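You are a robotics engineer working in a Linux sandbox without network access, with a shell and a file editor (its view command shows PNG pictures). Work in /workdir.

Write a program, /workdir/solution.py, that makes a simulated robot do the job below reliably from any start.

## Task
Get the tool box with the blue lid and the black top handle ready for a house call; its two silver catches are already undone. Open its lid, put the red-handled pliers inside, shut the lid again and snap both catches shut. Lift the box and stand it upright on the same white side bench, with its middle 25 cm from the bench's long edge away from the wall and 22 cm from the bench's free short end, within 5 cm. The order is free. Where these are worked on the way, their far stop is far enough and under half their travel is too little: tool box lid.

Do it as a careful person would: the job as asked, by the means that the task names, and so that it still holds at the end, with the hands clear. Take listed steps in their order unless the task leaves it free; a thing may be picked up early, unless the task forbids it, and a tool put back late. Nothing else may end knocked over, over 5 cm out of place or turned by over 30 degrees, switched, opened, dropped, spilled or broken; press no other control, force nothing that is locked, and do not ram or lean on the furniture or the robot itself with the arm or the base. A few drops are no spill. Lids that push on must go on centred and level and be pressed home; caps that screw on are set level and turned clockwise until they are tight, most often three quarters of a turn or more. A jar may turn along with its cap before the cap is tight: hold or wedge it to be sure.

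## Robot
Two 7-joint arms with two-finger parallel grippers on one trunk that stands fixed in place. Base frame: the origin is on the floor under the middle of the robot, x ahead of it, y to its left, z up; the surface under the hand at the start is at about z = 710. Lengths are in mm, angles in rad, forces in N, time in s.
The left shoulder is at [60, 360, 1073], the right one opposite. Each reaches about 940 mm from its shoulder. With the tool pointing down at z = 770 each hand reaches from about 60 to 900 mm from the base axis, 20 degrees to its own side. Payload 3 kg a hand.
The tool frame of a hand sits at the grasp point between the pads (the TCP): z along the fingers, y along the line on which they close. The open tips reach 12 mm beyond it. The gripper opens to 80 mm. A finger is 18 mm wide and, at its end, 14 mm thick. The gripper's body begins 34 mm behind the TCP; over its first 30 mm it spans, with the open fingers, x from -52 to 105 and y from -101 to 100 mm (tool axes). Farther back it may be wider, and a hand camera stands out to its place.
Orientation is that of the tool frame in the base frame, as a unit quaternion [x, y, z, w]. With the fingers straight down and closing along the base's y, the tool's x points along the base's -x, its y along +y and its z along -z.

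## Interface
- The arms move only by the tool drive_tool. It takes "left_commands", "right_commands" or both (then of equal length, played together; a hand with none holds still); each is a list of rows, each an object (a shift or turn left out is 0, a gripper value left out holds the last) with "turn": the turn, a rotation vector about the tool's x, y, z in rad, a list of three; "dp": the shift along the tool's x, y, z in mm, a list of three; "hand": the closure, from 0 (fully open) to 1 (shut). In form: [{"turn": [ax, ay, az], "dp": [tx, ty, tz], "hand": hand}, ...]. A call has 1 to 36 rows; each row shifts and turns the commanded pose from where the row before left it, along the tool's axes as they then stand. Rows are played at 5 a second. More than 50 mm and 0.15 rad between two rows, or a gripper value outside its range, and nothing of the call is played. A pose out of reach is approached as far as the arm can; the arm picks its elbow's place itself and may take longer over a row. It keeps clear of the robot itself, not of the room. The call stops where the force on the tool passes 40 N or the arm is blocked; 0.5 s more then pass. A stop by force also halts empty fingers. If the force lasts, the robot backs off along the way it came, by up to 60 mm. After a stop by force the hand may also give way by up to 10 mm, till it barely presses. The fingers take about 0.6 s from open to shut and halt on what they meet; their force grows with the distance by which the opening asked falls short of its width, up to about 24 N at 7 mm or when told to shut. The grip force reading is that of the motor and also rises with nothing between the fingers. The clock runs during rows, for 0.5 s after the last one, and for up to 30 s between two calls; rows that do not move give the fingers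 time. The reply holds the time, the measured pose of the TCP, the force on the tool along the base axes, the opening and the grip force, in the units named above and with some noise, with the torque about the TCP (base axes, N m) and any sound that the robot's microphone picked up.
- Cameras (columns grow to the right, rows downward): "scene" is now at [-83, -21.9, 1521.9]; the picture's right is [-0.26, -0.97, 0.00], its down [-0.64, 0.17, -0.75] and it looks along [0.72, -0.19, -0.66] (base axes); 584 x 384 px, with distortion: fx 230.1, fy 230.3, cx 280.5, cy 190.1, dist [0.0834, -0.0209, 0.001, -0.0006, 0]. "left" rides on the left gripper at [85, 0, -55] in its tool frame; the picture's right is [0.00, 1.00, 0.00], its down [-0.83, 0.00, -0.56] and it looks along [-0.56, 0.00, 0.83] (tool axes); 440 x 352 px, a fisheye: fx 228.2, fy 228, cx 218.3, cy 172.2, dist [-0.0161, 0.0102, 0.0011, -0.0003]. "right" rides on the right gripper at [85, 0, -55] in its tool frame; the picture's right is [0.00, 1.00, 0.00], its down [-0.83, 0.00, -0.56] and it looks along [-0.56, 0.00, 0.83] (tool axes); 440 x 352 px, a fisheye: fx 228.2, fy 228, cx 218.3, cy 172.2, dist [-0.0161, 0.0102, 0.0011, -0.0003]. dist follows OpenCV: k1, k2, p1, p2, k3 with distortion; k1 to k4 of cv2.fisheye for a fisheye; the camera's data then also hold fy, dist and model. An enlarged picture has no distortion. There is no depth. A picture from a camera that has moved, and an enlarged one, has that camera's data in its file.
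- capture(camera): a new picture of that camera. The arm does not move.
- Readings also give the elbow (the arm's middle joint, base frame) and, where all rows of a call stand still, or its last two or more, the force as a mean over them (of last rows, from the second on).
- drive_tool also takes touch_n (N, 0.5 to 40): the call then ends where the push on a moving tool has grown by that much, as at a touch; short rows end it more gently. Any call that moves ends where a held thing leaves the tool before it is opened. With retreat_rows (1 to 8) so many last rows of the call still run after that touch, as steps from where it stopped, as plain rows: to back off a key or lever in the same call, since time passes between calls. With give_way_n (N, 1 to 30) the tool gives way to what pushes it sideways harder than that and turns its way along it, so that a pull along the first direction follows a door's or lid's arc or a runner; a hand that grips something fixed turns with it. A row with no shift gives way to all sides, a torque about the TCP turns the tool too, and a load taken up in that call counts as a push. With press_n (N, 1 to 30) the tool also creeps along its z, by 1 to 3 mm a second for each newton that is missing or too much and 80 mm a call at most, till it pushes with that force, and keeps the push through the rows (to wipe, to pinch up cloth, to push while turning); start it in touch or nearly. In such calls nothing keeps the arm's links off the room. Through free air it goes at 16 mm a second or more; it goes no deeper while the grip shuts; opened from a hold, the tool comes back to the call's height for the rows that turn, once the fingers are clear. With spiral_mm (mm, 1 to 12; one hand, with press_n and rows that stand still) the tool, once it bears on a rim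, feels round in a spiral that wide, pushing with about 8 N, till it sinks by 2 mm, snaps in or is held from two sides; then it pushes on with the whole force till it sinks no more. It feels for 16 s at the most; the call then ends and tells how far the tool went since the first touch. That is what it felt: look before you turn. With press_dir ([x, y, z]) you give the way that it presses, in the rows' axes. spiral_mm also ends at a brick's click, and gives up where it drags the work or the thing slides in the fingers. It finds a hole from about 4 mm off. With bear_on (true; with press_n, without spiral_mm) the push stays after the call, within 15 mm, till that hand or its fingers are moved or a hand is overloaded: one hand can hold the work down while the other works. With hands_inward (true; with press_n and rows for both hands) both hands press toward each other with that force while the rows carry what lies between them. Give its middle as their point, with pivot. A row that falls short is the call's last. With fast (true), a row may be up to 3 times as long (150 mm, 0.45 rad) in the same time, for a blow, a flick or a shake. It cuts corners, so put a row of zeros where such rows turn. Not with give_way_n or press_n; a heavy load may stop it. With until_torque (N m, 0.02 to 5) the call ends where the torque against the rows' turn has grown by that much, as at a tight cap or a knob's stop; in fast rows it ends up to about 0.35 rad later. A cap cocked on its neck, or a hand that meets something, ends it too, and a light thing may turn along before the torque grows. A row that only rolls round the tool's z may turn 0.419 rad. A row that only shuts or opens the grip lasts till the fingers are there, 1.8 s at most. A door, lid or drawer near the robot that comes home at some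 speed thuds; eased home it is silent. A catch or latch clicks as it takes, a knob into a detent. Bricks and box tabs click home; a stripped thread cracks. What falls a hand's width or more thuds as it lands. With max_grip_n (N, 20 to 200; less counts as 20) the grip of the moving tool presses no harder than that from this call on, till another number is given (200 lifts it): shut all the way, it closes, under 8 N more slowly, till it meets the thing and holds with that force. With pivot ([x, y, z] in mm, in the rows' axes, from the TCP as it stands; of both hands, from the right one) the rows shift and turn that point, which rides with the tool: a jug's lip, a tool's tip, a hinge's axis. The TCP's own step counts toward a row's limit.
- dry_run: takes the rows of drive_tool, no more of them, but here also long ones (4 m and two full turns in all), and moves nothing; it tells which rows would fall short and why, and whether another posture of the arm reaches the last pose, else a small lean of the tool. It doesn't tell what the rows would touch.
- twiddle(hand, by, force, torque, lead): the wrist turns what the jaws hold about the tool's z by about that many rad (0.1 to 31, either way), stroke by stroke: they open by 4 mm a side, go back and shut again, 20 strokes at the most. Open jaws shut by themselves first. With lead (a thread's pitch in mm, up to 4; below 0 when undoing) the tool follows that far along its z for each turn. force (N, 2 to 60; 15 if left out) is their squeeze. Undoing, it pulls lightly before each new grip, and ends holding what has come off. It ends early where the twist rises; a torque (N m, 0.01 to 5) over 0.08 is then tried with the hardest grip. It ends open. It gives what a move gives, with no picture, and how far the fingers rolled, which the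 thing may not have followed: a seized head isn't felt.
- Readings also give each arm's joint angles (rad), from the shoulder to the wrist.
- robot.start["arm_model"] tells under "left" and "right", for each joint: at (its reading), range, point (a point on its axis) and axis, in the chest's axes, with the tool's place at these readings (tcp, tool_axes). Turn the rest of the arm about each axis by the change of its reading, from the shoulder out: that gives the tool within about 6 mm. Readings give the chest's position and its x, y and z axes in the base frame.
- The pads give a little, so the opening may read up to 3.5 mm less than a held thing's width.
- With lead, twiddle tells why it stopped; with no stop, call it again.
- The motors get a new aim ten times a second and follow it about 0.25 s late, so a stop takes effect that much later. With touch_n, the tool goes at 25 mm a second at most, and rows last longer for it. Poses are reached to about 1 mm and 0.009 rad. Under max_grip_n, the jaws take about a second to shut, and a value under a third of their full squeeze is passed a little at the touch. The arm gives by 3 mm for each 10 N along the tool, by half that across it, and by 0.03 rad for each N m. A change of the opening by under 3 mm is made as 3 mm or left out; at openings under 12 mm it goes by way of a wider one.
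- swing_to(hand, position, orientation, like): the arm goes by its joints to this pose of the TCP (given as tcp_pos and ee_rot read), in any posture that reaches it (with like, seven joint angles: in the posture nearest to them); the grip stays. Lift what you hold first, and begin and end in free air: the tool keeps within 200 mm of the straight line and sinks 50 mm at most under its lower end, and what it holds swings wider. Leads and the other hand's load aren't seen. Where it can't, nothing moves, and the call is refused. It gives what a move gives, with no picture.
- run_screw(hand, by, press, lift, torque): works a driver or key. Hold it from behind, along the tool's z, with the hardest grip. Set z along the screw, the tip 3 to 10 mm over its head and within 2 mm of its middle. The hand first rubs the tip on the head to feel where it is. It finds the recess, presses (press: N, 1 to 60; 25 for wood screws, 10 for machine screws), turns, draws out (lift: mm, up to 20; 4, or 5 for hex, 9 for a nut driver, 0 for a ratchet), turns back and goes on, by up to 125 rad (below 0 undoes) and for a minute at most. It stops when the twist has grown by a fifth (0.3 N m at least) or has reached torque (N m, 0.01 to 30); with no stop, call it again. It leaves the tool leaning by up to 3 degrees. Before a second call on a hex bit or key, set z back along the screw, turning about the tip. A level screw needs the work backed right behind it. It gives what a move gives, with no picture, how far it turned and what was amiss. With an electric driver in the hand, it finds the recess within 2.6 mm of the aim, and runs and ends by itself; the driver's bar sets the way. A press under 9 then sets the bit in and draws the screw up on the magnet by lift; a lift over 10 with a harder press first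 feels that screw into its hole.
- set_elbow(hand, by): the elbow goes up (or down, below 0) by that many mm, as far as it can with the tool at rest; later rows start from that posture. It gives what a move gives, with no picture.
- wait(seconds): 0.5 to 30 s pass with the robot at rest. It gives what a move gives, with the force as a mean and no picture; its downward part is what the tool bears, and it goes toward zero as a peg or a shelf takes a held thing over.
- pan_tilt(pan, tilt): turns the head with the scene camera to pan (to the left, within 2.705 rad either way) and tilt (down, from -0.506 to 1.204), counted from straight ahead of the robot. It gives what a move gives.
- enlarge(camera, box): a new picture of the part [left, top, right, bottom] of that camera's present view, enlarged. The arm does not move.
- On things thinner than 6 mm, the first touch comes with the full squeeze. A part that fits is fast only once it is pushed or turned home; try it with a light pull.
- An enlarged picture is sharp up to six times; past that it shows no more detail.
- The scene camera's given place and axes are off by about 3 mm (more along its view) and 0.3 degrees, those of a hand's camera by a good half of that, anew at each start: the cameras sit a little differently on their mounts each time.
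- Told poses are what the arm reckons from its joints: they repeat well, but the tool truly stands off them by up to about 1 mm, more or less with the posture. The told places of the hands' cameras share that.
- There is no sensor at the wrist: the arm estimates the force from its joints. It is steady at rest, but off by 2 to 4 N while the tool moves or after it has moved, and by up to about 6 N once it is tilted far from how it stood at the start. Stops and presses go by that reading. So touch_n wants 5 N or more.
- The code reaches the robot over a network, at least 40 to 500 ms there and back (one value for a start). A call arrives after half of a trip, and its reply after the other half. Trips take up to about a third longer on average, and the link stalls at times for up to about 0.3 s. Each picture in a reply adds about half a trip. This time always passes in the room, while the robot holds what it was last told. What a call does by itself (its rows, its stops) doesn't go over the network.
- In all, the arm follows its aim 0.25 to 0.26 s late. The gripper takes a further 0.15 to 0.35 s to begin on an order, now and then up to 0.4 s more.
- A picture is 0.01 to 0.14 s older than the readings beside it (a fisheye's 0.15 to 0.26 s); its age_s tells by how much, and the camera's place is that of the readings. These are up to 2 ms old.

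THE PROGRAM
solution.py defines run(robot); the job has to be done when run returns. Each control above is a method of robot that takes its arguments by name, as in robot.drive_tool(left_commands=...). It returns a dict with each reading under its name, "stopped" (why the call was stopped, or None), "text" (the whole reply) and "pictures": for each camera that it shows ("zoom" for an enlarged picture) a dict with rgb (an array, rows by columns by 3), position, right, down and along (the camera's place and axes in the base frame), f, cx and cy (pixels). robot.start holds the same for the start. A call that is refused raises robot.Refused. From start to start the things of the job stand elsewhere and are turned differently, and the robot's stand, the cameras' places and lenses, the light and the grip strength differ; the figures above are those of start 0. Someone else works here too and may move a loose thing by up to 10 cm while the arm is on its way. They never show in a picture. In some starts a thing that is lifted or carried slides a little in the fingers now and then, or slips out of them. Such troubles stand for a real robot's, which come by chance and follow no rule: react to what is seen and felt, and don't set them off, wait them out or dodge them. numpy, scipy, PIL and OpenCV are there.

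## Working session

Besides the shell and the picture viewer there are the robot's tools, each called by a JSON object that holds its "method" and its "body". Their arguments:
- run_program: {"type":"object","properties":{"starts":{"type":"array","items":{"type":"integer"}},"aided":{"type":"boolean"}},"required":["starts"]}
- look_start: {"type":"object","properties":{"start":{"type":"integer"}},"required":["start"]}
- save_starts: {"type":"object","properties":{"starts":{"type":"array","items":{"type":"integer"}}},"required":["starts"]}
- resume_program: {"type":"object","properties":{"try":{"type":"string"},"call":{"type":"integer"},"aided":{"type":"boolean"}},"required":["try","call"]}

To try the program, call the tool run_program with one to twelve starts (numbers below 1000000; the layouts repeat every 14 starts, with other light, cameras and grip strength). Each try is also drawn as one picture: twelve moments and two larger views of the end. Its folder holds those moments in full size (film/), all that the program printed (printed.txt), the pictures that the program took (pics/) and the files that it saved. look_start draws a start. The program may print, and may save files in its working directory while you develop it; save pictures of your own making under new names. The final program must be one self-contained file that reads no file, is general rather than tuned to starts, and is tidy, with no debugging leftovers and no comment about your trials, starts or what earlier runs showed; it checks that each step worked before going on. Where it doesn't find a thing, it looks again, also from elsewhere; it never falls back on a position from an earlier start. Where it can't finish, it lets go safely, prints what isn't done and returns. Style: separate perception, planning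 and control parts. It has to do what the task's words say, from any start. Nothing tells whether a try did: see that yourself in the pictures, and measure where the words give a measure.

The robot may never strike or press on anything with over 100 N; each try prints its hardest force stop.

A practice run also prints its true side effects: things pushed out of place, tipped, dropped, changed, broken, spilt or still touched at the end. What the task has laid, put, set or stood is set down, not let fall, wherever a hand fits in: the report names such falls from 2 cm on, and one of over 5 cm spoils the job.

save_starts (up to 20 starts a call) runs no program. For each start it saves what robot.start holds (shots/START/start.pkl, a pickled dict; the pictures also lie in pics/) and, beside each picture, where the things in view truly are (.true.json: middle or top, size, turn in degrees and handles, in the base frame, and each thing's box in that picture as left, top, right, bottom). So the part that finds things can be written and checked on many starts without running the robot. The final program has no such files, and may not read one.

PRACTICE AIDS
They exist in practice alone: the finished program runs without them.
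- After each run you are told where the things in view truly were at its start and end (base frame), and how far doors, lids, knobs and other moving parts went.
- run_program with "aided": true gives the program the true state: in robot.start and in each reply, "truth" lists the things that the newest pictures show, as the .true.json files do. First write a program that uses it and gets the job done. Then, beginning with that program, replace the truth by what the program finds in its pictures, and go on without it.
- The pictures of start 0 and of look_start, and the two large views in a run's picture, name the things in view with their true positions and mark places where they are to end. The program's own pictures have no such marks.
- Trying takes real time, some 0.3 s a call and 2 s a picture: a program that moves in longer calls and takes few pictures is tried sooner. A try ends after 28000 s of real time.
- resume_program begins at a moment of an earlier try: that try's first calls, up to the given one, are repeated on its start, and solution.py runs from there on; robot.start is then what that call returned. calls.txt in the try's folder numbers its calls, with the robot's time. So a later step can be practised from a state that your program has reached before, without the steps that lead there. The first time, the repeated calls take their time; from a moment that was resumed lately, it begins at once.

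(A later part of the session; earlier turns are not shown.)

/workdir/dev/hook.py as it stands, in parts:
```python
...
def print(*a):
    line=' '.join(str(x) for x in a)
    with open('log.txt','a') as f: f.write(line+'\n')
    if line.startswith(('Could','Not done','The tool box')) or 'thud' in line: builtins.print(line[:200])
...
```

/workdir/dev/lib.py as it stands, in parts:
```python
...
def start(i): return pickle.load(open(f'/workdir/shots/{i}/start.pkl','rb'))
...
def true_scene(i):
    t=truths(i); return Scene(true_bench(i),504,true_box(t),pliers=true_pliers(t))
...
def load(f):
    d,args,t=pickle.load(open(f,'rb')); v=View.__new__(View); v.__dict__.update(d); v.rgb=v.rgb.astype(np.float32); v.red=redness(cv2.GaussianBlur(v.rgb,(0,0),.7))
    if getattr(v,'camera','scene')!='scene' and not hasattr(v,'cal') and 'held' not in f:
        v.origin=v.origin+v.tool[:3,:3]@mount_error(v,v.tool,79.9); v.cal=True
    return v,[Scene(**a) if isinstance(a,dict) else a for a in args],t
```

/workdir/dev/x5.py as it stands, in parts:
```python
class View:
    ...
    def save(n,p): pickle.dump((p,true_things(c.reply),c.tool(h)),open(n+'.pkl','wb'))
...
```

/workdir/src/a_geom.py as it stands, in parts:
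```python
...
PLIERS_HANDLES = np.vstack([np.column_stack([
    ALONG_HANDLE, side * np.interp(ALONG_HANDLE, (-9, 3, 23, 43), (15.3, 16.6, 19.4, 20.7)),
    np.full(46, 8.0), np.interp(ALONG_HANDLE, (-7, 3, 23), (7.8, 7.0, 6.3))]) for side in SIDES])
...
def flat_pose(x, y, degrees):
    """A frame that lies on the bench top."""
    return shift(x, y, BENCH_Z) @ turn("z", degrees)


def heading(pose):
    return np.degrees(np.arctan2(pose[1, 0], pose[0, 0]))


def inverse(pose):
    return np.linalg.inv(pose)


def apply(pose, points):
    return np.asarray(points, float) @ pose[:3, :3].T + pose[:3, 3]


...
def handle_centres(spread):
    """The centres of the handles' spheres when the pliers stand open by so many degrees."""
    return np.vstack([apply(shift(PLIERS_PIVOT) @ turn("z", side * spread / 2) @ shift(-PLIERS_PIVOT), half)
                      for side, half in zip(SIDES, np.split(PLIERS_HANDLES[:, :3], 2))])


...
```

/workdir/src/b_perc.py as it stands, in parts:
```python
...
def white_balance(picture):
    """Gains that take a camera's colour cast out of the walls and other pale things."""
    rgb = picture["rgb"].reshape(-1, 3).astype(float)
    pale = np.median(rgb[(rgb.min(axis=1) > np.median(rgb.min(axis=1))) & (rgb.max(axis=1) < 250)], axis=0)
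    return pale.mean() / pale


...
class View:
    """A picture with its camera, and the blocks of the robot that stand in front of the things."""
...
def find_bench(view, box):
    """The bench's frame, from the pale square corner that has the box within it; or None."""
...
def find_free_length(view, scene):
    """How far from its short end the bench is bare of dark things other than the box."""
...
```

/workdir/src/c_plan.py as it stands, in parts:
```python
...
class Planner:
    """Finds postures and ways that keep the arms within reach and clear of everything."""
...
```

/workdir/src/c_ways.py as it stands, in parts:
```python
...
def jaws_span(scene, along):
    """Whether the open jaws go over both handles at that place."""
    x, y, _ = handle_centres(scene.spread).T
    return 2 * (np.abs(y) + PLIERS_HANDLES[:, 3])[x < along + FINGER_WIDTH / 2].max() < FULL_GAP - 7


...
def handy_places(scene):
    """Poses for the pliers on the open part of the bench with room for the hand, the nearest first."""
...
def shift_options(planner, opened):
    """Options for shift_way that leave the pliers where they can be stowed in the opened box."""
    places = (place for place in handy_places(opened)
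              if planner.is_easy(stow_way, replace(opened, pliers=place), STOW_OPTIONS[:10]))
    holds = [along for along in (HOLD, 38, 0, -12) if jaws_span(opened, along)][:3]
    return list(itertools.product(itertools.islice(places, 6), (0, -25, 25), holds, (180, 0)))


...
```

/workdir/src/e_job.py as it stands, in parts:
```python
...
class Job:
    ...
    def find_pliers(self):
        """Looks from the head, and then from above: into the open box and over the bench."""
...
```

{"method": "run_program", "body": {"starts": [210,211,212,213,214,215,216], "aided": false}}

```text
start 210: the program ran to its end; ended at 406 s after 188 calls; force stops 0; side effects: none; picture: runs/043_start210/film.png
truly, at the start (base frame, mm): tool box lid middle [670.0, 80.0, 874.0], turned to -0.0 degrees (shut 0.0, open 105.0); pliers middle [594.0, -231.0, 718.0], turned 126.0 degrees; tool box middle [669.0, 80.0, 771.0], turned -133.0 degrees; left tool box catch middle [651.0, 249.0, 796.0], turned to 90.0 degrees (shut 0.0, open 90.0); right tool box catch middle [500.0, 84.0, 796.0], turned to 90.0 degrees (shut 0.0, open 90.0); portable television middle [830.0, -288.0, 835.0], turned -135.0 degrees
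truly, at the end (base frame, mm): tool box lid middle [585.0, -82.0, 874.0], turned to -0.0 degrees (shut 0.0, open 105.0); tool box middle [584.0, -81.0, 771.0], turned -134.0 degrees; left tool box catch middle [587.0, 73.0, 828.0], turned to 0.0 degrees (shut 0.0, open 90.0); right tool box catch middle [430.0, -87.0, 828.0], turned to 0.0 degrees (shut 0.0, open 90.0)
truly, parts that move: tool box lid turns from 0 (shut) to 105 (open) degrees: -0 at the start, -0 to 105 on the way, -0 at the end; left tool box catch turns from 0 (shut) to 90 (open) degrees: 90 at the start, -0 to 90 on the way, 0 at the end; right tool box catch turns from 0 (shut) to 90 (open) degrees: 90 at the start, -0 to 90 on the way, 0 at the end
Could not open the lid: the jaws missed their hold
Could not put the pliers in: stopped in row 4 (right hand): the held thing left the tool; the commanded pose is now the measured one
The tool box is packed, latched and in its place.

start 211: the program ran to its end; ended at 323 s after 151 calls; force stops 0; side effects: none; picture: runs/043_start211/film.png
truly, at the start (base frame, mm): tool box lid middle [823.0, 73.0, 874.0], turned to -0.0 degrees (shut 0.0, open 105.0); pliers middle [463.0, -81.0, 718.0], turned 52.0 degrees; tool box middle [822.0, 72.0, 771.0], turned -45.0 degrees; left tool box catch middle [653.0, 62.0, 796.0], turned to 90.0 degrees (shut 0.0, open 90.0); right tool box catch middle [811.0, -97.0, 796.0], turned to 90.0 degrees (shut 0.0, open 90.0); white side bench top [530.0, -177.0, 710.0], turned -135.0 degrees
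truly, at the end (base frame, mm): tool box lid middle [512.0, -233.0, 874.0], turned to -0.0 degrees (shut 0.0, open 105.0); tool box middle [511.0, -233.0, 771.0], turned -45.0 degrees; left tool box catch middle [357.0, -229.0, 828.0], turned to 0.0 degrees (shut 0.0, open 90.0); right tool box catch middle [515.0, -388.0, 828.0], turned to 0.0 degrees (shut 0.0, open 90.0); white side bench top [530.0, -177.0, 710.0], turned -135.0 degrees
truly, parts that move: tool box lid turns from 0 (shut) to 105 (open) degrees: -0 at the start, -0 to 105 on the way, -0 at the end; left tool box catch turns from 0 (shut) to 90 (open) degrees: 90 at the start, -0 to 90 on the way, 0 at the end; right tool box catch turns from 0 (shut) to 90 (open) degrees: 90 at the start, -0 to 90 on the way, 0 at the end
The tool box is packed, latched and in its place.

start 212: the program ran to its end; ended at 276 s after 120 calls; force stops 0; side effects: none; picture: runs/043_start212/film.png
truly, at the start (base frame, mm): tool box lid middle [699.0, 102.0, 874.0], turned to -0.0 degrees (shut 0.0, open 105.0); pliers middle [390.0, -222.0, 718.0], turned 75.0 degrees; tool box middle [698.0, 101.0, 771.0], turned -45.0 degrees; left tool box catch middle [529.0, 91.0, 796.0], turned to 90.0 degrees (shut 0.0, open 90.0); right tool box catch middle [687.0, -67.0, 796.0], turned to 90.0 degrees (shut 0.0, open 90.0); white side bench top [566.0, -71.0, 710.0], turned -135.0 degrees
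truly, at the end (base frame, mm): tool box lid middle [548.0, -121.0, 874.0], turned to -0.0 degrees (shut 0.0, open 105.0); tool box middle [547.0, -121.0, 771.0], turned -45.0 degrees; left tool box catch middle [393.0, -117.0, 828.0], turned to 0.0 degrees (shut 0.0, open 90.0); right tool box catch middle [551.0, -276.0, 828.0], turned to 0.0 degrees (shut 0.0, open 90.0); white side bench top [566.0, -71.0, 710.0], turned -135.0 degrees
truly, parts that move: tool box lid turns from 0 (shut) to 105 (open) degrees: -0 at the start, -0 to 105 on the way, -0 at the end; left tool box catch turns from 0 (shut) to 90 (open) degrees: 90 at the start, -0 to 90 on the way, 0 at the end; right tool box catch turns from 0 (shut) to 90 (open) degrees: 90 at the start, -0 to 90 on the way, 0 at the end
The tool box is packed, latched and in its place.

start 213: the program ran to its end; ended at 969 s after 591 calls; force stops 1, the hardest at 40 N; side effects: field box was dragged, not carried; picture: runs/043_start213/film.png
truly, at the start (base frame, mm): tool box lid middle [779.0, -61.0, 874.0], turned to -0.0 degrees (shut 0.0, open 105.0); pliers middle [417.0, -51.0, 718.0], turned 70.0 degrees; tool box middle [779.0, -60.0, 771.0], turned -134.0 degrees; left tool box catch middle [766.0, 108.0, 796.0], turned to 90.0 degrees (shut 0.0, open 90.0); right tool box catch middle [610.0, -52.0, 796.0], turned to 90.0 degrees (shut 0.0, open 90.0); white side bench top [636.0, 0.0, 710.0], turned -135.0 degrees
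truly, at the end (base frame, mm): tool box lid middle [862.0, -139.0, 926.0], turned to 105.0 degrees (shut 0.0, open 105.0); pliers middle [456.0, -26.0, 718.0], turned 87.0 degrees; tool box middle [737.0, -20.0, 771.0], turned -134.0 degrees; left tool box catch middle [723.0, 149.0, 796.0], turned to 90.0 degrees (shut 0.0, open 90.0); right tool box catch middle [568.0, -13.0, 796.0], turned to 90.0 degrees (shut 0.0, open 90.0); white side bench top [636.0, 0.0, 710.0], turned -135.0 degrees
truly, parts that move: tool box lid turns from 0 (shut) to 105 (open) degrees: -0 at the start, -0 to 105 on the way, 105 at the end; left tool box catch turns from 0 (shut) to 90 (open) degrees: 90 at the start, 90 to 90 on the way, 90 at the end; right tool box catch turns from 0 (shut) to 90 (open) degrees: 90 at the start, 90 to 90 on the way, 90 at the end
Could not put the pliers in: the jaws missed their hold
Could not put the pliers in: the pliers are not free to be taken
Could not put the pliers in: the pliers are not free to be taken
Could not put the pliers in: the pliers are not free to be taken
Could not put the pliers in: the pliers are not free to be taken
Could not put the pliers in: the pliers are not free to be taken
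Could not put the pliers in: the pliers are not free to be taken
Could not put the pliers in: the pliers are not free to be taken
Could not put the pliers in: the pliers are not free to be taken
Could not put the pliers in: the pliers are not free to be taken
Could not put the pliers in: the pliers are not free to be taken
Could not put the pliers in: the pliers are not free to be taken
Not done: find the pliers, put the pliers in, shut the lid, snap the left catch, snap the right catch, carry the box to its place

start 214: the program ran to its end; ended at 272 s after 130 calls; force stops 0; side effects: none; picture: runs/043_start214/film.png
truly, at the start (base frame, mm): tool box lid middle [736.0, 57.0, 874.0], turned to -0.0 degrees (shut 0.0, open 105.0); pliers middle [515.0, -53.0, 718.0], turned -6.0 degrees; tool box middle [736.0, 57.0, 771.0], turned -58.0 degrees; left tool box catch middle [569.0, 85.0, 796.0], turned to 90.0 degrees (shut 0.0, open 90.0); right tool box catch middle [687.0, -105.0, 796.0], turned to 90.0 degrees (shut 0.0, open 90.0); white side bench top [566.0, -71.0, 710.0], turned -135.0 degrees; portable television middle [795.0, -324.0, 835.0], turned -135.0 degrees; small black monitor middle [925.0, -352.0, 910.0], turned -135.0 degrees
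truly, at the end (base frame, mm): tool box lid middle [542.0, -121.0, 874.0], turned to -0.0 degrees (shut 0.0, open 105.0); tool box middle [542.0, -122.0, 771.0], turned -45.0 degrees; left tool box catch middle [387.0, -118.0, 828.0], turned to 0.0 degrees (shut 0.0, open 90.0); right tool box catch middle [547.0, -276.0, 828.0], turned to 0.0 degrees (shut 0.0, open 90.0); white side bench top [566.0, -71.0, 710.0], turned -135.0 degrees
truly, parts that move: tool box lid turns from 0 (shut) to 105 (open) degrees: -0 at the start, -0 to 105 on the way, -0 at the end; left tool box catch turns from 0 (shut) to 90 (open) degrees: 90 at the start, -0 to 90 on the way, 0 at the end; right tool box catch turns from 0 (shut) to 90 (open) degrees: 90 at the start, -0 to 90 on the way, 0 at the end
The tool box is packed, latched and in its place.

start 215: the program ran to its end; ended at 288 s after 132 calls; force stops 0; side effects: none; picture: runs/043_start215/film.png
truly, at the start (base frame, mm): tool box lid middle [686.0, 225.0, 874.0], turned to -0.0 degrees (shut 0.0, open 105.0); pliers middle [609.0, -180.0, 718.0], turned -161.0 degrees; tool box middle [686.0, 225.0, 771.0], turned -122.0 degrees; left tool box catch middle [638.0, 387.0, 796.0], turned to 90.0 degrees (shut 0.0, open 90.0); right tool box catch middle [519.0, 198.0, 796.0], turned to 90.0 degrees (shut 0.0, open 90.0); white side bench top [566.0, 0.0, 710.0], turned -135.0 degrees
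truly, at the end (base frame, mm): tool box lid middle [545.0, -47.0, 874.0], turned to -0.0 degrees (shut 0.0, open 105.0); tool box middle [545.0, -47.0, 771.0], turned -135.0 degrees; left tool box catch middle [549.0, 108.0, 828.0], turned to 0.0 degrees (shut 0.0, open 90.0); right tool box catch middle [390.0, -50.0, 828.0], turned to 0.0 degrees (shut 0.0, open 90.0)
truly, parts that move: tool box lid turns from 0 (shut) to 105 (open) degrees: -0 at the start, -0 to 105 on the way, -0 at the end; left tool box catch turns from 0 (shut) to 90 (open) degrees: 90 at the start, -0 to 90 on the way, 0 at the end; right tool box catch turns from 0 (shut) to 90 (open) degrees: 90 at the start, -0 to 90 on the way, 0 at the end
The tool box is packed, latched and in its place.

start 216: the program ran to its end; ended at 329 s after 151 calls; force stops 0; side effects: none; picture: runs/043_start216/film.png
truly, at the start (base frame, mm): tool box lid middle [751.0, -14.0, 874.0], turned to -0.0 degrees (shut 0.0, open 105.0); pliers middle [403.0, -176.0, 718.0], turned -36.0 degrees; tool box middle [751.0, -14.0, 771.0], turned -134.0 degrees; left tool box catch middle [737.0, 155.0, 796.0], turned to 90.0 degrees (shut 0.0, open 90.0); right tool box catch middle [581.0, -6.0, 796.0], turned to 90.0 degrees (shut 0.0, open 90.0); white side bench top [601.0, -35.0, 710.0], turned -135.0 degrees
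truly, at the end (base frame, mm): tool box lid middle [572.0, -84.0, 874.0], turned to -0.0 degrees (shut 0.0, open 105.0); tool box middle [572.0, -83.0, 771.0], turned -135.0 degrees; left tool box catch middle [575.0, 71.0, 828.0], turned to 0.0 degrees (shut 0.0, open 90.0); right tool box catch middle [417.0, -88.0, 828.0], turned to 0.0 degrees (shut 0.0, open 90.0); white side bench top [601.0, -35.0, 710.0], turned -135.0 degrees
truly, parts that move: tool box lid turns from 0 (shut) to 105 (open) degrees: -0 at the start, -0 to 105 on the way, -0 at the end; left tool box catch turns from 0 (shut) to 90 (open) degrees: 90 at the start, -0 to 90 on the way, 0 at the end; right tool box catch turns from 0 (shut) to 90 (open) degrees: 90 at the start, -0 to 90 on the way, 0 at the end
The tool box is packed, latched and in its place.
```

View /workdir/runs/043_start213/film.png

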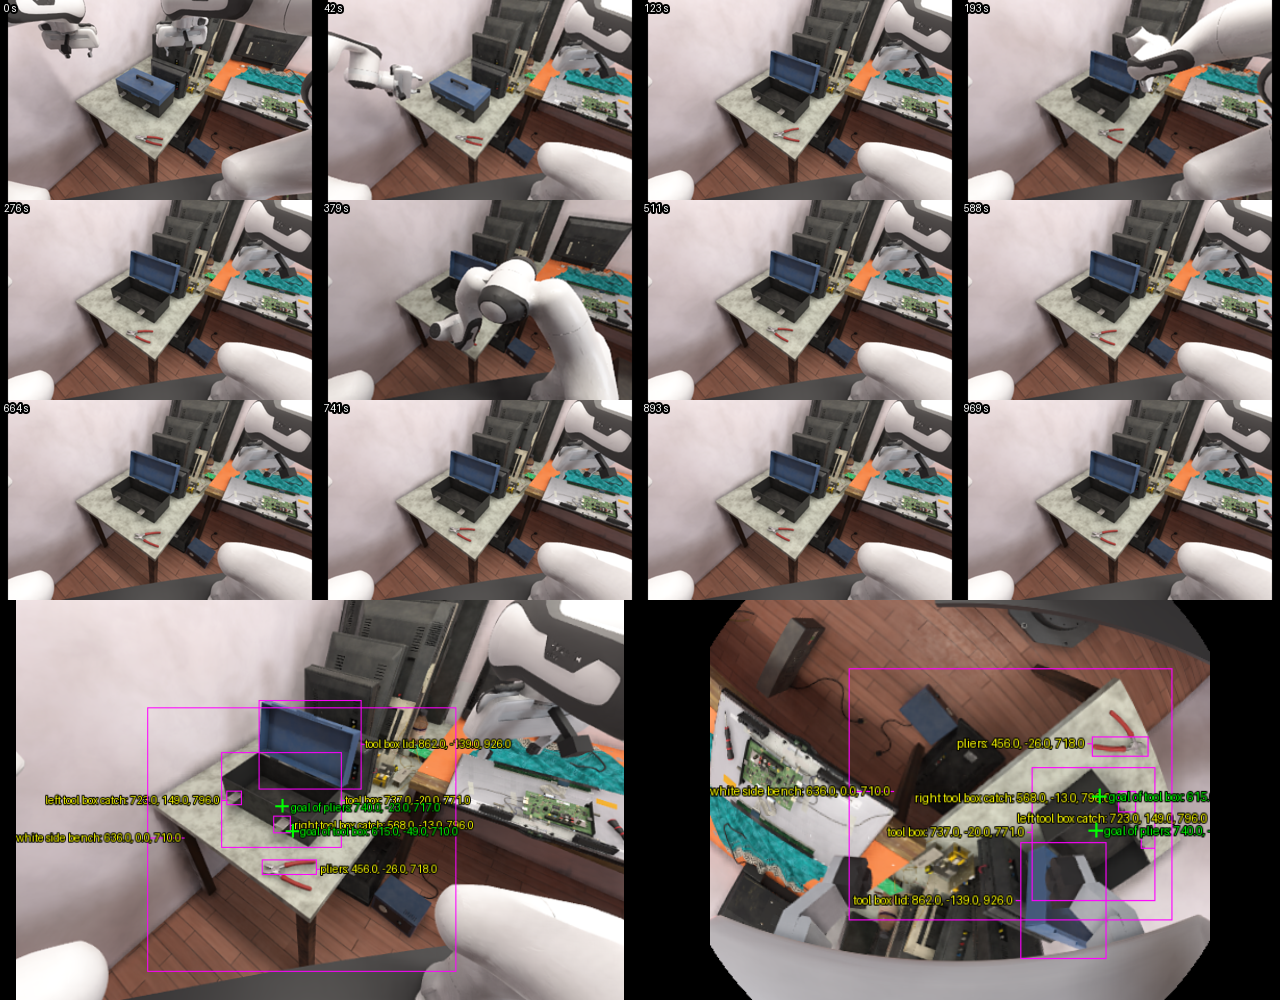

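```bash
cd /workdir/runs/043_start213 && sed -n 1,130p calls.txt | cut -c1-200; ls pics | grep png | head -60 | tr '\n' ' '
```

```text
1 2.0 s swing_to
2 4.3 s swing_to
3 5.7 s swing_to
4 6.8 s pan_tilt
5 8.0 s wait
6 8.1 s capture
7 8.3 s enlarge
8 9.8 s pan_tilt
9 10.9 s wait
10 11.1 s capture
11 13.9 s pan_tilt
12 15.0 s wait
13 15.1 s capture
14 15.3 s enlarge
15 19.1 s swing_to
16 20.8 s swing_to
17 22.6 s swing_to
18 23.7 s wait
19 23.8 s capture
20 25.8 s drive_tool
21 28.2 s drive_tool
22 30.1 s drive_tool
23 33.7 s drive_tool
24 35.5 s drive_tool
25 37.3 s drive_tool
26 38.4 s wait
27 38.6 s capture
28 42.3 s swing_to
29 44.0 s swing_to
30 45.7 s swing_to
31 47.4 s swing_to
32 49.1 s swing_to
33 51.6 s swing_to
34 52.7 s wait
35 52.8 s capture
36 56.6 s drive_tool
37 59.2 s drive_tool
38 60.8 s drive_tool
39 68.7 s drive_tool
40 70.5 s drive_tool
41 73.6 s drive_tool
42 75.4 s drive_tool
43 76.5 s wait
44 76.6 s capture
45 87.8 s swing_to
46 89.4 s swing_to
47 91.3 s swing_to
48 94.0 s swing_to
49 96.6 s swing_to
50 97.7 s wait
51 97.8 s capture
52 101.2 s drive_tool
53 103.6 s drive_tool
54 105.4 s drive_tool
55 107.0 s wait
56 107.8 s drive_tool
57 109.8 s drive_tool
58 114.1 s drive_tool
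59 115.8 s swing_to
60 117.6 s swing_to
61 118.7 s pan_tilt
62 119.8 s wait
63 120.0 s capture
64 120.2 s enlarge
65 121.7 s pan_tilt
66 122.8 s wait
67 122.9 s capture
68 123.1 s enlarge
69 126.6 s swing_to
70 128.5 s swing_to
71 129.6 s wait
72 129.7 s capture
73 132.8 s drive_tool
74 135.2 s drive_tool
75 137.7 s drive_tool
76 139.3 s drive_tool
77 142.3 s drive_tool
78 145.0 s drive_tool
79 146.8 s drive_tool
80 147.9 s wait
81 148.1 s capture
82 150.2 s swing_to
83 151.4 s wait
84 151.5 s capture
85 153.8 s drive_tool
86 156.2 s drive_tool
87 158.7 s drive_tool
88 160.3 s drive_tool
89 163.6 s drive_tool
90 166.2 s drive_tool
91 168.2 s drive_tool
92 169.3 s wait
93 169.4 s capture
94 171.5 s swing_to
95 172.7 s wait
96 172.8 s capture
97 175.3 s drive_tool
98 177.7 s drive_tool
99 180.2 s drive_tool
100 181.8 s drive_tool
101 184.9 s drive_tool
102 187.5 s drive_tool
103 189.6 s drive_tool
104 190.7 s wait
105 190.8 s capture
106 192.9 s swing_to
107 195.0 s swing_to
108 196.1 s pan_tilt
109 197.2 s wait
110 197.3 s capture
111 197.6 s enlarge
112 199.0 s pan_tilt
113 200.1 s wait
114 200.2 s capture
115 200.4 s enlarge
116 203.8 s swing_to
117 205.7 s swing_to
118 206.8 s wait
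119 206.9 s capture
120 210.2 s drive_tool
121 212.6 s drive_tool
122 214.8 s drive_tool
123 216.5 s drive_tool
124 219.7 s drive_tool
125 222.3 s drive_tool
126 224.7 s drive_tool
127 225.8 s wait
128 225.9 s capture
129 227.8 s swing_to
130 228.9 s wait
000_left.png 000_right.png 000_scene.png 007_scene.png 008_zoom.png 011_scene.png 014_scene.png 015_zoom.png 021_left.png 031_left.png 042_right.png 054_right.png 063_left.png 078_scene.png 079_zoom.png 082_scene.png 083_zoom.png 088_right.png 099_right.png 102_right.png 113_right.png 117_right.png 127_right.png 133_scene.png 134_zoom.png 137_scene.png 138_zoom.png 142_right.png 153_right.png 156_right.png 166_right.png 169_right.png 180_right.png 186_scene.png 187_zoom.png 190_scene.png 191_zoom.png 196_right.png 206_right.png 209_right.png 219_right.png 222_right.png 232_right.png 239_scene.png 240_zoom.png 243_scene.png 244_zoom.png 249_right.png 259_right.png 262_right.png 272_right.png 275_right.png 285_right.png 290_scene.png 291_zoom.png 294_scene.png 295_zoom.png 299_right.png 309_right.png 312_right.png 
```

```bash
cd /workdir/runs/043_start213/pics && python3 - <<'P'
from PIL import Image
n=['015_zoom','063_left','083_zoom','088_right','099_right','127_right']
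W=Image.new('RGB',(1500,800))
for i,a in enumerate(n):
    im=Image.open(a+'.png').convert('RGB'); im.thumbnail((500,400)); W.paste(im,(i%3*500,i//3*400))
W.save('/workdir/tmp/v.png')
P
cat /workdir/dev/lib.py; cat /workdir/dev/dbg.py | head -60
```

```text
import json,pickle,sys,os,glob
_src=''.join(open('/workdir/'+f).read() for f in ['src/a_geom.py','src/b_perc.py','src/c_plan.py','src/c_ways.py','src/d_ctrl.py','src/e_job.py','dev/dbg.py'] if os.path.exists('/workdir/'+f))
exec(_src)
def start(i): return pickle.load(open(f'/workdir/shots/{i}/start.pkl','rb'))
def truths(i): return {k['name']:k for k in json.load(open(f'/workdir/shots/{i}/pics/000_scene.true.json'))['things']}
def true_scene(i):
    t=truths(i); return Scene(true_bench(i),504,true_box(t),pliers=true_pliers(t))
from PIL import Image
def err(a,b):
    if b is None: return '       none        '
    r=inverse(a)@b; return f"{r[0,3]:6.1f}{r[1,3]:6.1f}{heading(r):7.1f}"
def overlay(v,sc,colours=("blue","dark"),k=3,reach=4):
    im=cv2.resize(v.rgb.clip(0,255).astype(np.uint8),None,fx=k,fy=k,interpolation=cv2.INTER_CUBIC)
    o=outline_samples(v,sc,colours); px=v.project(part_points(box_parts(sc),o.part,o.place))
    e,f=find_edges(v,px,o,reach)
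    for p,q,ff in zip(px,e,f):
        cv2.circle(im,tuple(np.round((p+.5)*k-.5).astype(int)),1,(255,255,0) if ff else (255,0,0),-1)
        if ff: cv2.circle(im,tuple(np.round((q+.5)*k-.5).astype(int)),1,(0,255,0),-1)
    return im
def show(ims,cols=3,out='/workdir/tmp/v.png'):
    w=max(i.shape[1] for i in ims);h=max(i.shape[0] for i in ims); cols=min(cols,len(ims))
    W=Image.new('RGB',(w*cols,h*((len(ims)+cols-1)//cols)))
    for k,i in enumerate(ims): W.paste(Image.fromarray(i),(w*(k%cols),h*(k//cols)))
    W.save(out)
def why(P,hand,way):
    arm=P.arms[hand]; q=P.postures_at(hand,way[0][0]); other=P.parked[other_hand(hand)]
    if not len(q): return 'no posture'
    for k,((a,_),(b,sc)) in enumerate(zip(way[:1]+way,way)):
        for pose in densify([a,b],35,.15)[1:]:
            m,arr=arm.solve(q,pose,4); good=arr&(np.abs(m-q).max(1)<.5)
            M=np.column_stack([arm.slack(m),*P.gaps(hand,m,sc,other)]); ok=good&(M>(0.06,12,2)).all(1)
            if not ok.any():
                j=np.argmax(good*1000+np.min(M/(0.06,12,2),axis=1))
                c,r=arm.spheres(m[j]); g=gap_to_blocks(c,box_blocks(sc))-r; w=gap_to_blocks(c,room_blocks(sc))-r
                return f'seg {k}/{len(way)} arrived {good[j]} M {M[j].round(2).tolist()} box sph {g.argmin()}:{g.min():.0f} room sph {w[0,1:].argmin()+1}:{w[0,1:].min():.0f} q {m[j]} at {apply(inverse(sc.box),pose[:3,3])}'
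            q=m[ok]
    return 'ok'

def load(f):
    d,args,t=pickle.load(open(f,'rb')); v=View.__new__(View); v.__dict__.update(d); v.rgb=v.rgb.astype(np.float32); v.red=redness(cv2.GaussianBlur(v.rgb,(0,0),.7))
    if getattr(v,'camera','scene')!='scene' and not hasattr(v,'cal') and 'held' not in f:
        v.origin=v.origin+v.tool[:3,:3]@mount_error(v,v.tool,79.9); v.cal=True
    return v,[Scene(**a) if isinstance(a,dict) else a for a in args],t

# ---- dev only
import pickle, time
np.set_printoptions(precision=1, suppress=True, linewidth=170)
def true_things(reply): return {k['name']:k for k in reply.get('truth',[])}
def true_box(t):
    l=np.array(t['left tool box catch']['pivot']); r=np.array(t['right tool box catch']['pivot'])
    d=r-l; yaw=np.degrees(np.arctan2(d[1],d[0]))-90
    c=(l+r)/2
    return flat_pose(c[0],c[1],yaw)@shift(-106)
def state(c):
    t=true_things(c.reply); s=''
    for n,k in (('tool box lid','lid'),('left tool box catch','cL'),('right tool box catch','cR')):
        if n in t: s+=f" {k} {t[n]['now']}"
    for n in ('tool box',):
        if n in t: s+=f" box {t[n]['centre']} {t[n]['yaw']} {t[n]['tilt']}"
    return s
def say(c,h,tag='',frame=np.eye(4)):
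    L=c.reply
    extra=[l for l in L['text'].split('\n') if not l.startswith(('left_','right_','chest','head','time_s','pictures')) and 'joints allow' not in l]
    print(f"[{L['time_s']:.1f}] {h[0]} {tag} {(inverse(frame)@c.tool(h))[:3,3]} F {c.force(h)@frame[:3,:3]} gap {c.gap(h)}{state(c)} {extra or ''}")
BENCHES={0:(100,250),1:(-50,300),2:(50,250),3:(150,250),4:(50,250),5:(100,200),6:(100,250),7:(150,250),8:(100,250),9:(100,250),10:(100,250),11:(100,250),12:(50,250),13:(100,300)}
def true_bench(i):
    s,t=BENCHES[i%14]; return flat_pose((s+t)/2**.5,(s-t)/2**.5,-45)
class Exp:
    def __init__(s,robot,i,B=None):
        s.P=Planner(robot.start if 'arm_model' in robot.start else pickle.load(open('/workdir/shots/0/start.pkl','rb'))); s.c=Control(robot,s.P)
        s.sc=Scene(true_bench(i),504,true_box(true_things(robot.start)) if B is None else B)
    def plan(s,h,ways,other=None):
        pl=[s.P.follow(h,[(p,s.sc) for p in w],other,option=o) for o,w in ways]
        pl=[p for p in pl if p]
        return min(pl,key=lambda p:p.cost) if pl else None
    def begin(s,h,poses):
        pl=s.plan(h,[(0,poses)],s.c.joints(other_hand(h))); s.c.swing(h,pl.postures[0],s.sc)
    def park(s,h): s.begin(h,[shift(330,450 if h=='left' else -450,1200)@turn('y',180)])
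def true_pliers(t):
    p=t['pliers']; c=np.array(p['centre']); d=np.array(p['handles'][0])-c
    y=p['yaw']
    if np.cos(np.radians(y))*d[0]+np.sin(np.radians(y))*d[1]<0: y+=180
    return flat_pose(c[0],c[1],y)@shift(-3,-7.3)
def which(robot):
    import json
    b=true_things(robot.start)['tool box']['centre']
    d=[np.hypot(*(np.array([k for k in json.load(open(f'/workdir/shots/{i}/pics/000_scene.true.json'))['things'] if k['name']=='tool box'][0]['centre'])-b)[:2]) for i in range(14)]
    return int(np.argmin(d))
```

View /workdir/tmp/v.png

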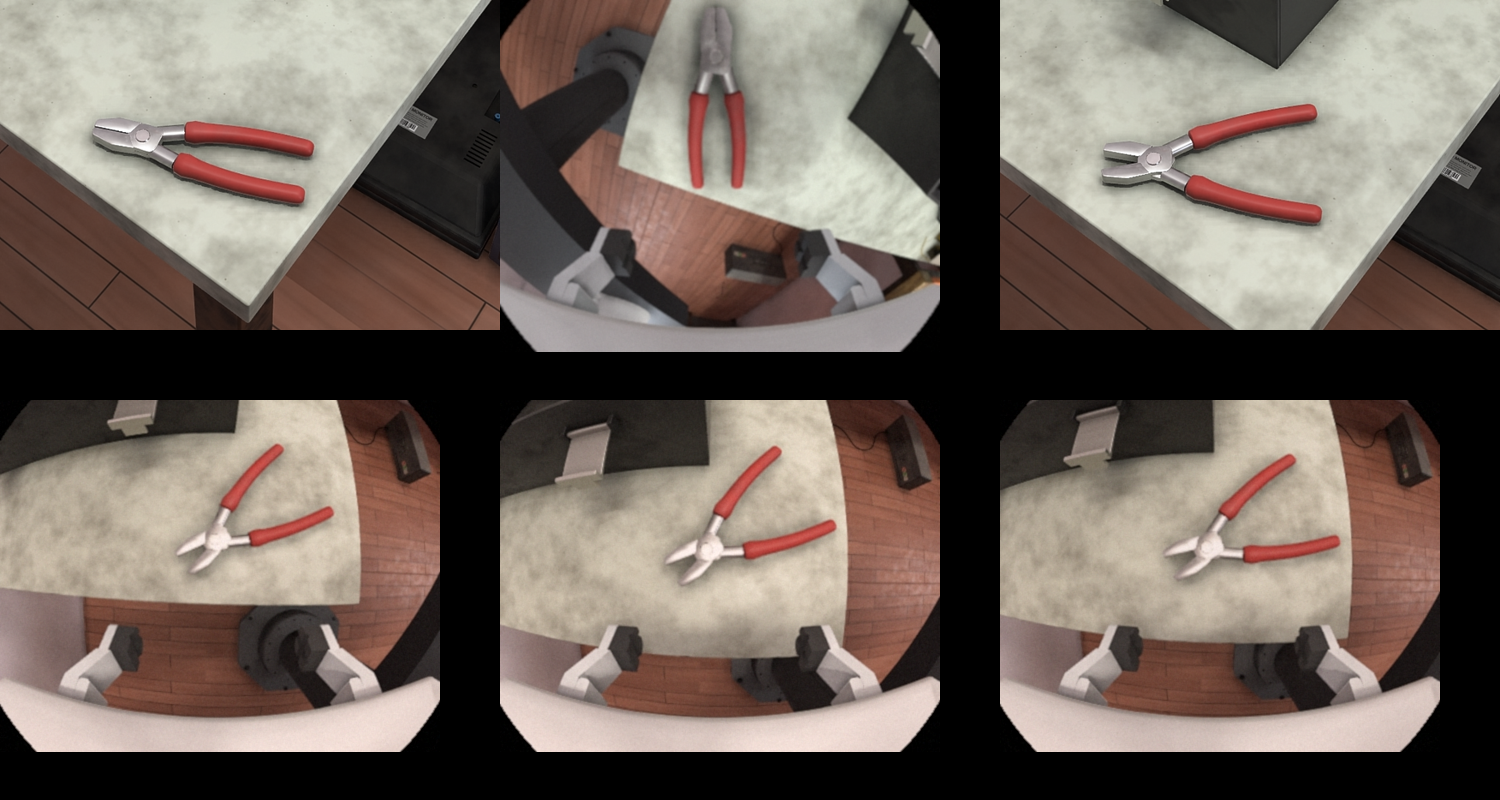

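```bash
cd /workdir && cat runs/043_start213/pics/083_zoom.json | head -c 700; cat > tmp/r1.py <<'P'
exec(open('/workdir/dev/lib.py').read())
def pic(d,n):
    j=json.load(open(f'{d}/pics/{n}.json')); j['rgb']=np.array(Image.open(f'{d}/pics/{n}.png').convert('RGB')); return j
d='/workdir/runs/043_start213'
gains={c:white_balance(pic(d,'000_'+c)) for c in ('scene','left','right')}
def V(n):
    c=n.split('_')[1]; c='scene' if c=='zoom' else c
    return View(c,pic(d,n),gains[c])
s=true_scene(3); s=replace(s,box=flat_pose(737,-20,heading(s.box)),lid=105)
s=replace(s,bench=find_bench(V('011_scene'),true_scene(3).box)); s=replace(s,free_length=find_free_length(V('011_scene'),replace(s,box=true_scene(3).box,lid=0)))
print(s.free_length, s.bench[:2,3])
P=Planner(start(0))
for n in ('015_zoom','063_left','083_zoom','088_right','099_right','113_right','127_right','138_zoom'):
    f=find_pliers(V(n),s,np.array([430,-50,718]),200)
    print(n,f and (apply(inverse(s.bench),f.pliers[:3,3]),heading(f.pliers),f.spread,[jaws_span(f,a) for a in (24,38,0,-12,-20)]))
    if n=='083_zoom':
        t=time.time();o=shift_options(P,f); print(len(o),time.time()-t, len(handy_places(f)))
for sp in range(0,50,4):
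    x,y,_=handle_centres(sp).T
    print(sp,[round(2*(np.abs(y)+PLIERS_HANDLES[:,3])[x<a+9].max(),1) for a in (24,0,-12,-18) if (x<a+9).any()], x.min())
P
python3 tmp/r1.py
```

```text
{"position": [-81.9, -11.4, 1519.9], "right": [-0.1377, -0.9905, 0.0], "down": [-0.6756, 0.0939, -0.7313], "along": [0.7243, -0.1007, -0.6821], "f": 1416.4, "cx": 322.1, "cy": -157.7, "age_s": 0.02}516.0 [282.2 -71. ]Traceback (most recent call last):
  File "/workdir/tmp/r1.py", line 15, in <module>
    print(n,f and (apply(inverse(s.bench),f.pliers[:3,3]),heading(f.pliers),f.spread,[jaws_span(f,a) for a in (24,38,0,-12,-20)]))
                                                                                      ~~~~~~~~~^^^^^
  File "<string>", line 1120, in jaws_span
    return umr_maximum(a, axis, None, out, keepdims, initial, where)
ValueError: zero-size array to reduction operation maximum which has no identity
```

```bash
cd /workdir && sed -i 's/(24,38,0,-12,-20)/(24,38,0,-12)/' tmp/r1.py && python3 tmp/r1.py
```

```text
516.0 [282.2 -71. ]
015_zoom (array([ 72.7, 107.7,   0. ]), np.float64(-110.69251404718925), np.float64(0.18356100558981447), [np.True_, np.True_, np.True_, np.True_])
063_left (array([ 73.5, 105.5,   0. ]), np.float64(-109.66266211813566), np.float64(0.15060776262071013), [np.True_, np.True_, np.True_, np.True_])
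083_zoom (array([ 90.9, 139.7,   0. ]), np.float64(-97.53489554166985), np.float64(23.210908214511697), [np.False_, np.False_, np.True_, np.True_])
0 0.07784533500671387 0
088_right (array([ 92.9, 136.7,   0. ]), np.float64(-97.59491743091309), np.float64(22.99587946331411), [np.False_, np.False_, np.True_, np.True_])
099_right (array([133.5, 116. ,   0. ]), np.float64(-99.68509987684854), np.float64(25.88190388806029), [np.False_, np.False_, np.False_, np.True_])
113_right (array([ 71.4, 143.1,   0. ]), np.float64(-102.41459165375831), np.float64(23.31941931272311), [np.False_, np.False_, np.True_, np.True_])
127_right (array([113.7, 116.7,   0. ]), np.float64(-107.87597317220217), np.float64(25.92113921075028), [np.False_, np.False_, np.False_, np.True_])
138_zoom (array([112. , 119.6,   0. ]), np.float64(-107.7644362158957), np.float64(26.3707799973842), [np.False_, np.False_, np.False_, np.True_])
0 [np.float64(52.4), np.float64(48.0), np.float64(46.7)] -9.0
4 [np.float64(58.1), np.float64(52.2), np.float64(49.8), np.float64(48.7)] -9.55589252686082
8 [np.float64(63.5), np.float64(55.9), np.float64(52.6), np.float64(51.1)] -10.154968238931446
12 [np.float64(69.5), np.float64(60.4), np.float64(55.5), np.float64(53.6)] -10.796497254737261
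16 [np.float64(74.8), np.float64(64.1), np.float64(58.9), np.float64(56.9)] -11.479697969992467
20 [np.float64(81.1), np.float64(68.9), np.float64(61.8), np.float64(59.4)] -12.203738009864546
24 [np.float64(87.5), np.float64(72.6), np.float64(65.5), np.float64(62.7)] -12.967735243094713
28 [np.float64(92.9), np.float64(77.7), np.float64(68.4), np.float64(65.2)] -13.770758856739043
32 [np.float64(99.6), np.float64(81.4), np.float64(72.4), np.float64(68.8)] -14.611830490220607
36 [np.float64(106.4), np.float64(86.6), np.float64(75.2), np.float64(71.3)] -15.489925427311169
40 [np.float64(113.1), np.float64(92.1), np.float64(79.8), np.float64(75.1)] -16.403973844590027
44 [np.float64(119.9), np.float64(95.8), np.float64(84.5), np.float64(77.6)] -17.352862114859107
48 [np.float64(126.9), np.float64(101.4), np.float64(87.4), np.float64(81.7)] -18.33543416392611
```

View /workdir/runs/043_start210/film.png

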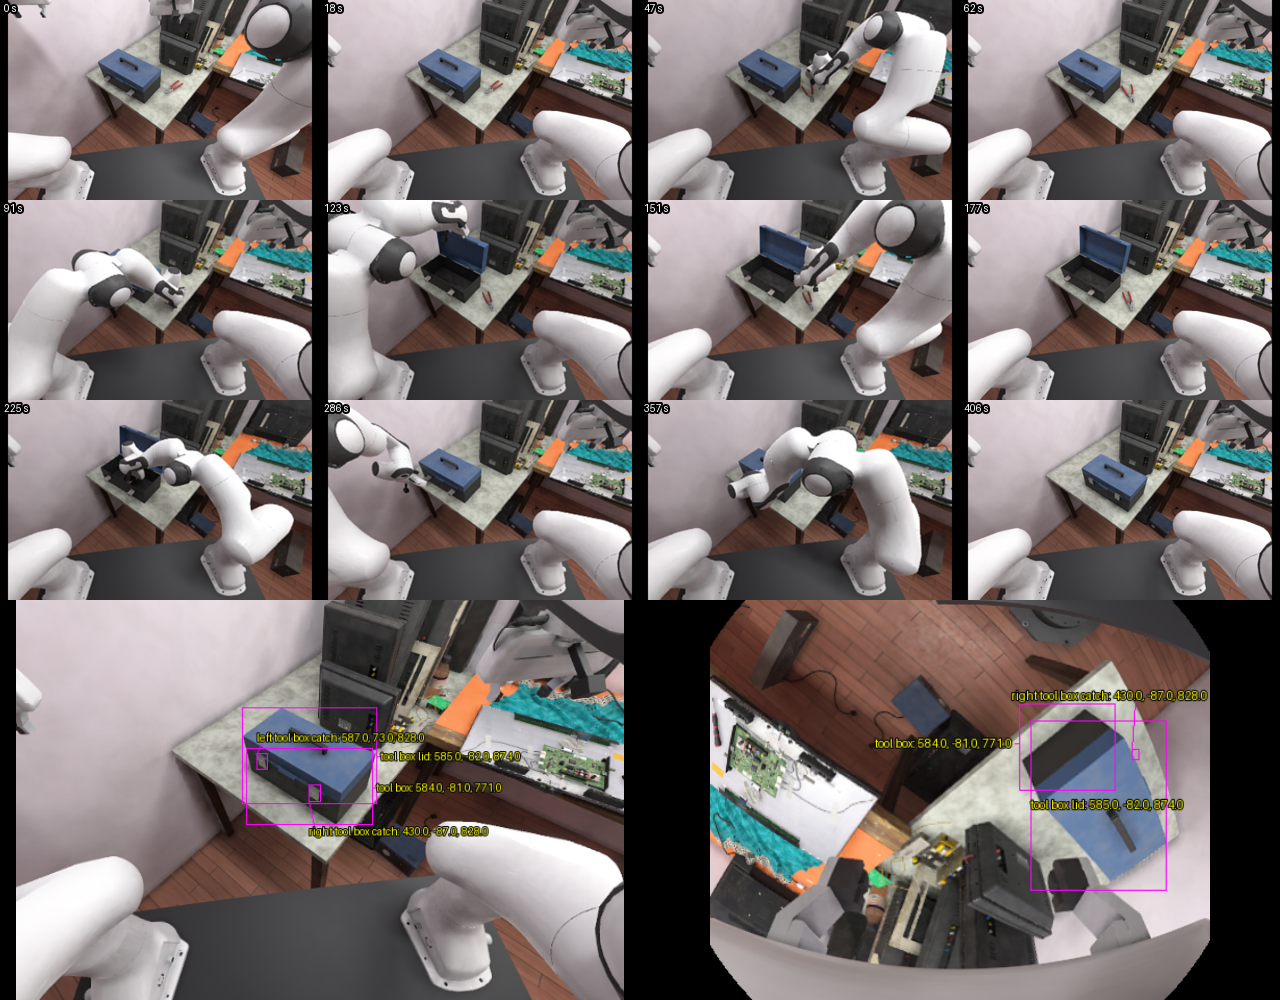

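```bash
cd /workdir && cat tmp/t9.py; ls runs/043_start210/pics | grep png | tr '\n' ' '; sed -n 1,70p runs/043_start210/calls.txt | tr '\n' ';'
```

```text
exec(open('/workdir/dev/lib.py').read())
P=Planner(start(0)); rng=np.random.default_rng(int(sys.argv[1]))
def f(p): return 'NONE' if p is None else f"{p.hand[0]}{p.cost:.1f}{str([np.round(o).tolist() for o in p.option if not isinstance(o,np.ndarray)]).replace(' ','')}"
for i in [int(a) for a in sys.argv[2:]]:
    s=true_scene(i); o=with_lid_open(P,s)
    n=0
    while n<5:
        a=rng.uniform(0,360); r=rng.uniform(30,100)
        pl=shift(*r*turn('z',a)[:3,0])@s.pliers@turn('z',rng.uniform(-80,80))
        if room_for(s,pl,PLIERS_BULK)<2 or is_in_box(s,pl) or apply(inverse(s.bench),pl[:3,3])[:2].min()<40: continue
        if room_for_hand(s,pl)>10: 
            if rng.random()<.97: continue
        n+=1; t0=time.time(); sp=rng.choice([0,0,10,27]); out=[]
        c=replace(s,pliers=pl,spread=sp)
        for k in range(3):
            oo=replace(o,pliers=c.pliers,spread=sp)
            if are_handy(P,oo): out.append('handy'); break
            p=P.choose(shift_way,c,shift_options(P,oo))
            if p: out.append('shift '+f(p)); break
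            p=P.choose(drag_way,c,drag_options(c)); out.append('drag '+f(p)+(f' {distance(p.option[0],c.pliers):.0f}' if p else ''))
            if not p: break
            c=replace(c,pliers=p.option[0])
        print(i,apply(inverse(s.box),pl[:3,3])[:2],f'{heading(inverse(s.box)@pl):.0f} sp {sp} gap {room_for(s,pl,PLIERS_BULK):.0f}',out,f'{time.time()-t0:.0f}s',flush=True)
000_left.png 000_right.png 000_scene.png 008_scene.png 009_zoom.png 012_scene.png 015_scene.png 016_zoom.png 023_right.png 039_scene.png 040_zoom.png 043_scene.png 044_zoom.png 052_left.png 064_left.png 070_left.png 082_left.png 091_right.png 105_scene.png 106_zoom.png 109_scene.png 110_zoom.png 115_right.png 122_right.png 126_right.png 135_right.png 143_left.png 155_left.png 158_left.png 169_left.png 183_right.png 193_right.png 208_left.png 221_scene.png 222_zoom.png 1 2.5 s swing_to;2 4.0 s swing_to;3 5.6 s swing_to;4 7.5 s swing_to;5 8.7 s pan_tilt;6 9.9 s wait;7 10.1 s capture;8 10.4 s enlarge;9 12.0 s pan_tilt;10 13.2 s wait;11 13.4 s capture;12 16.6 s pan_tilt;13 17.8 s wait;14 18.0 s capture;15 18.3 s enlarge;16 29.9 s swing_to;17 32.2 s swing_to;18 34.8 s swing_to;19 36.1 s wait;20 36.4 s capture;21 39.0 s drive_tool;22 41.5 s drive_tool;23 43.7 s drive_tool;24 45.4 s wait;25 47.2 s drive_tool;26 50.0 s drive_tool;27 52.3 s swing_to;28 54.1 s swing_to;29 55.9 s swing_to;30 57.1 s pan_tilt;31 58.3 s wait;32 58.5 s capture;33 58.9 s enlarge;34 60.5 s pan_tilt;35 61.7 s wait;36 61.9 s capture;37 62.2 s enlarge;38 71.5 s swing_to;39 73.4 s swing_to;40 74.9 s swing_to;41 76.5 s swing_to;42 77.7 s wait;43 77.9 s capture;44 81.2 s drive_tool;45 83.8 s drive_tool;46 85.5 s drive_tool;47 87.8 s drive_tool;48 90.5 s drive_tool;49 92.2 s drive_tool;50 95.0 s drive_tool;51 96.2 s wait;52 96.4 s capture;53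 101.1 s swing_to;54 103.3 s swing_to;55 106.0 s swing_to;56 107.2 s wait;57 107.4 s capture;58 110.6 s drive_tool;59 113.3 s drive_tool;60 115.0 s drive_tool;61 122.9 s drive_tool;62 124.9 s drive_tool;63 127.9 s drive_tool;64 129.8 s drive_tool;65 131.0 s wait;66 131.2 s capture;67 142.4 s swing_to;68 144.2 s swing_to;69 146.0 s swing_to;70 147.7 s swing_to;
```

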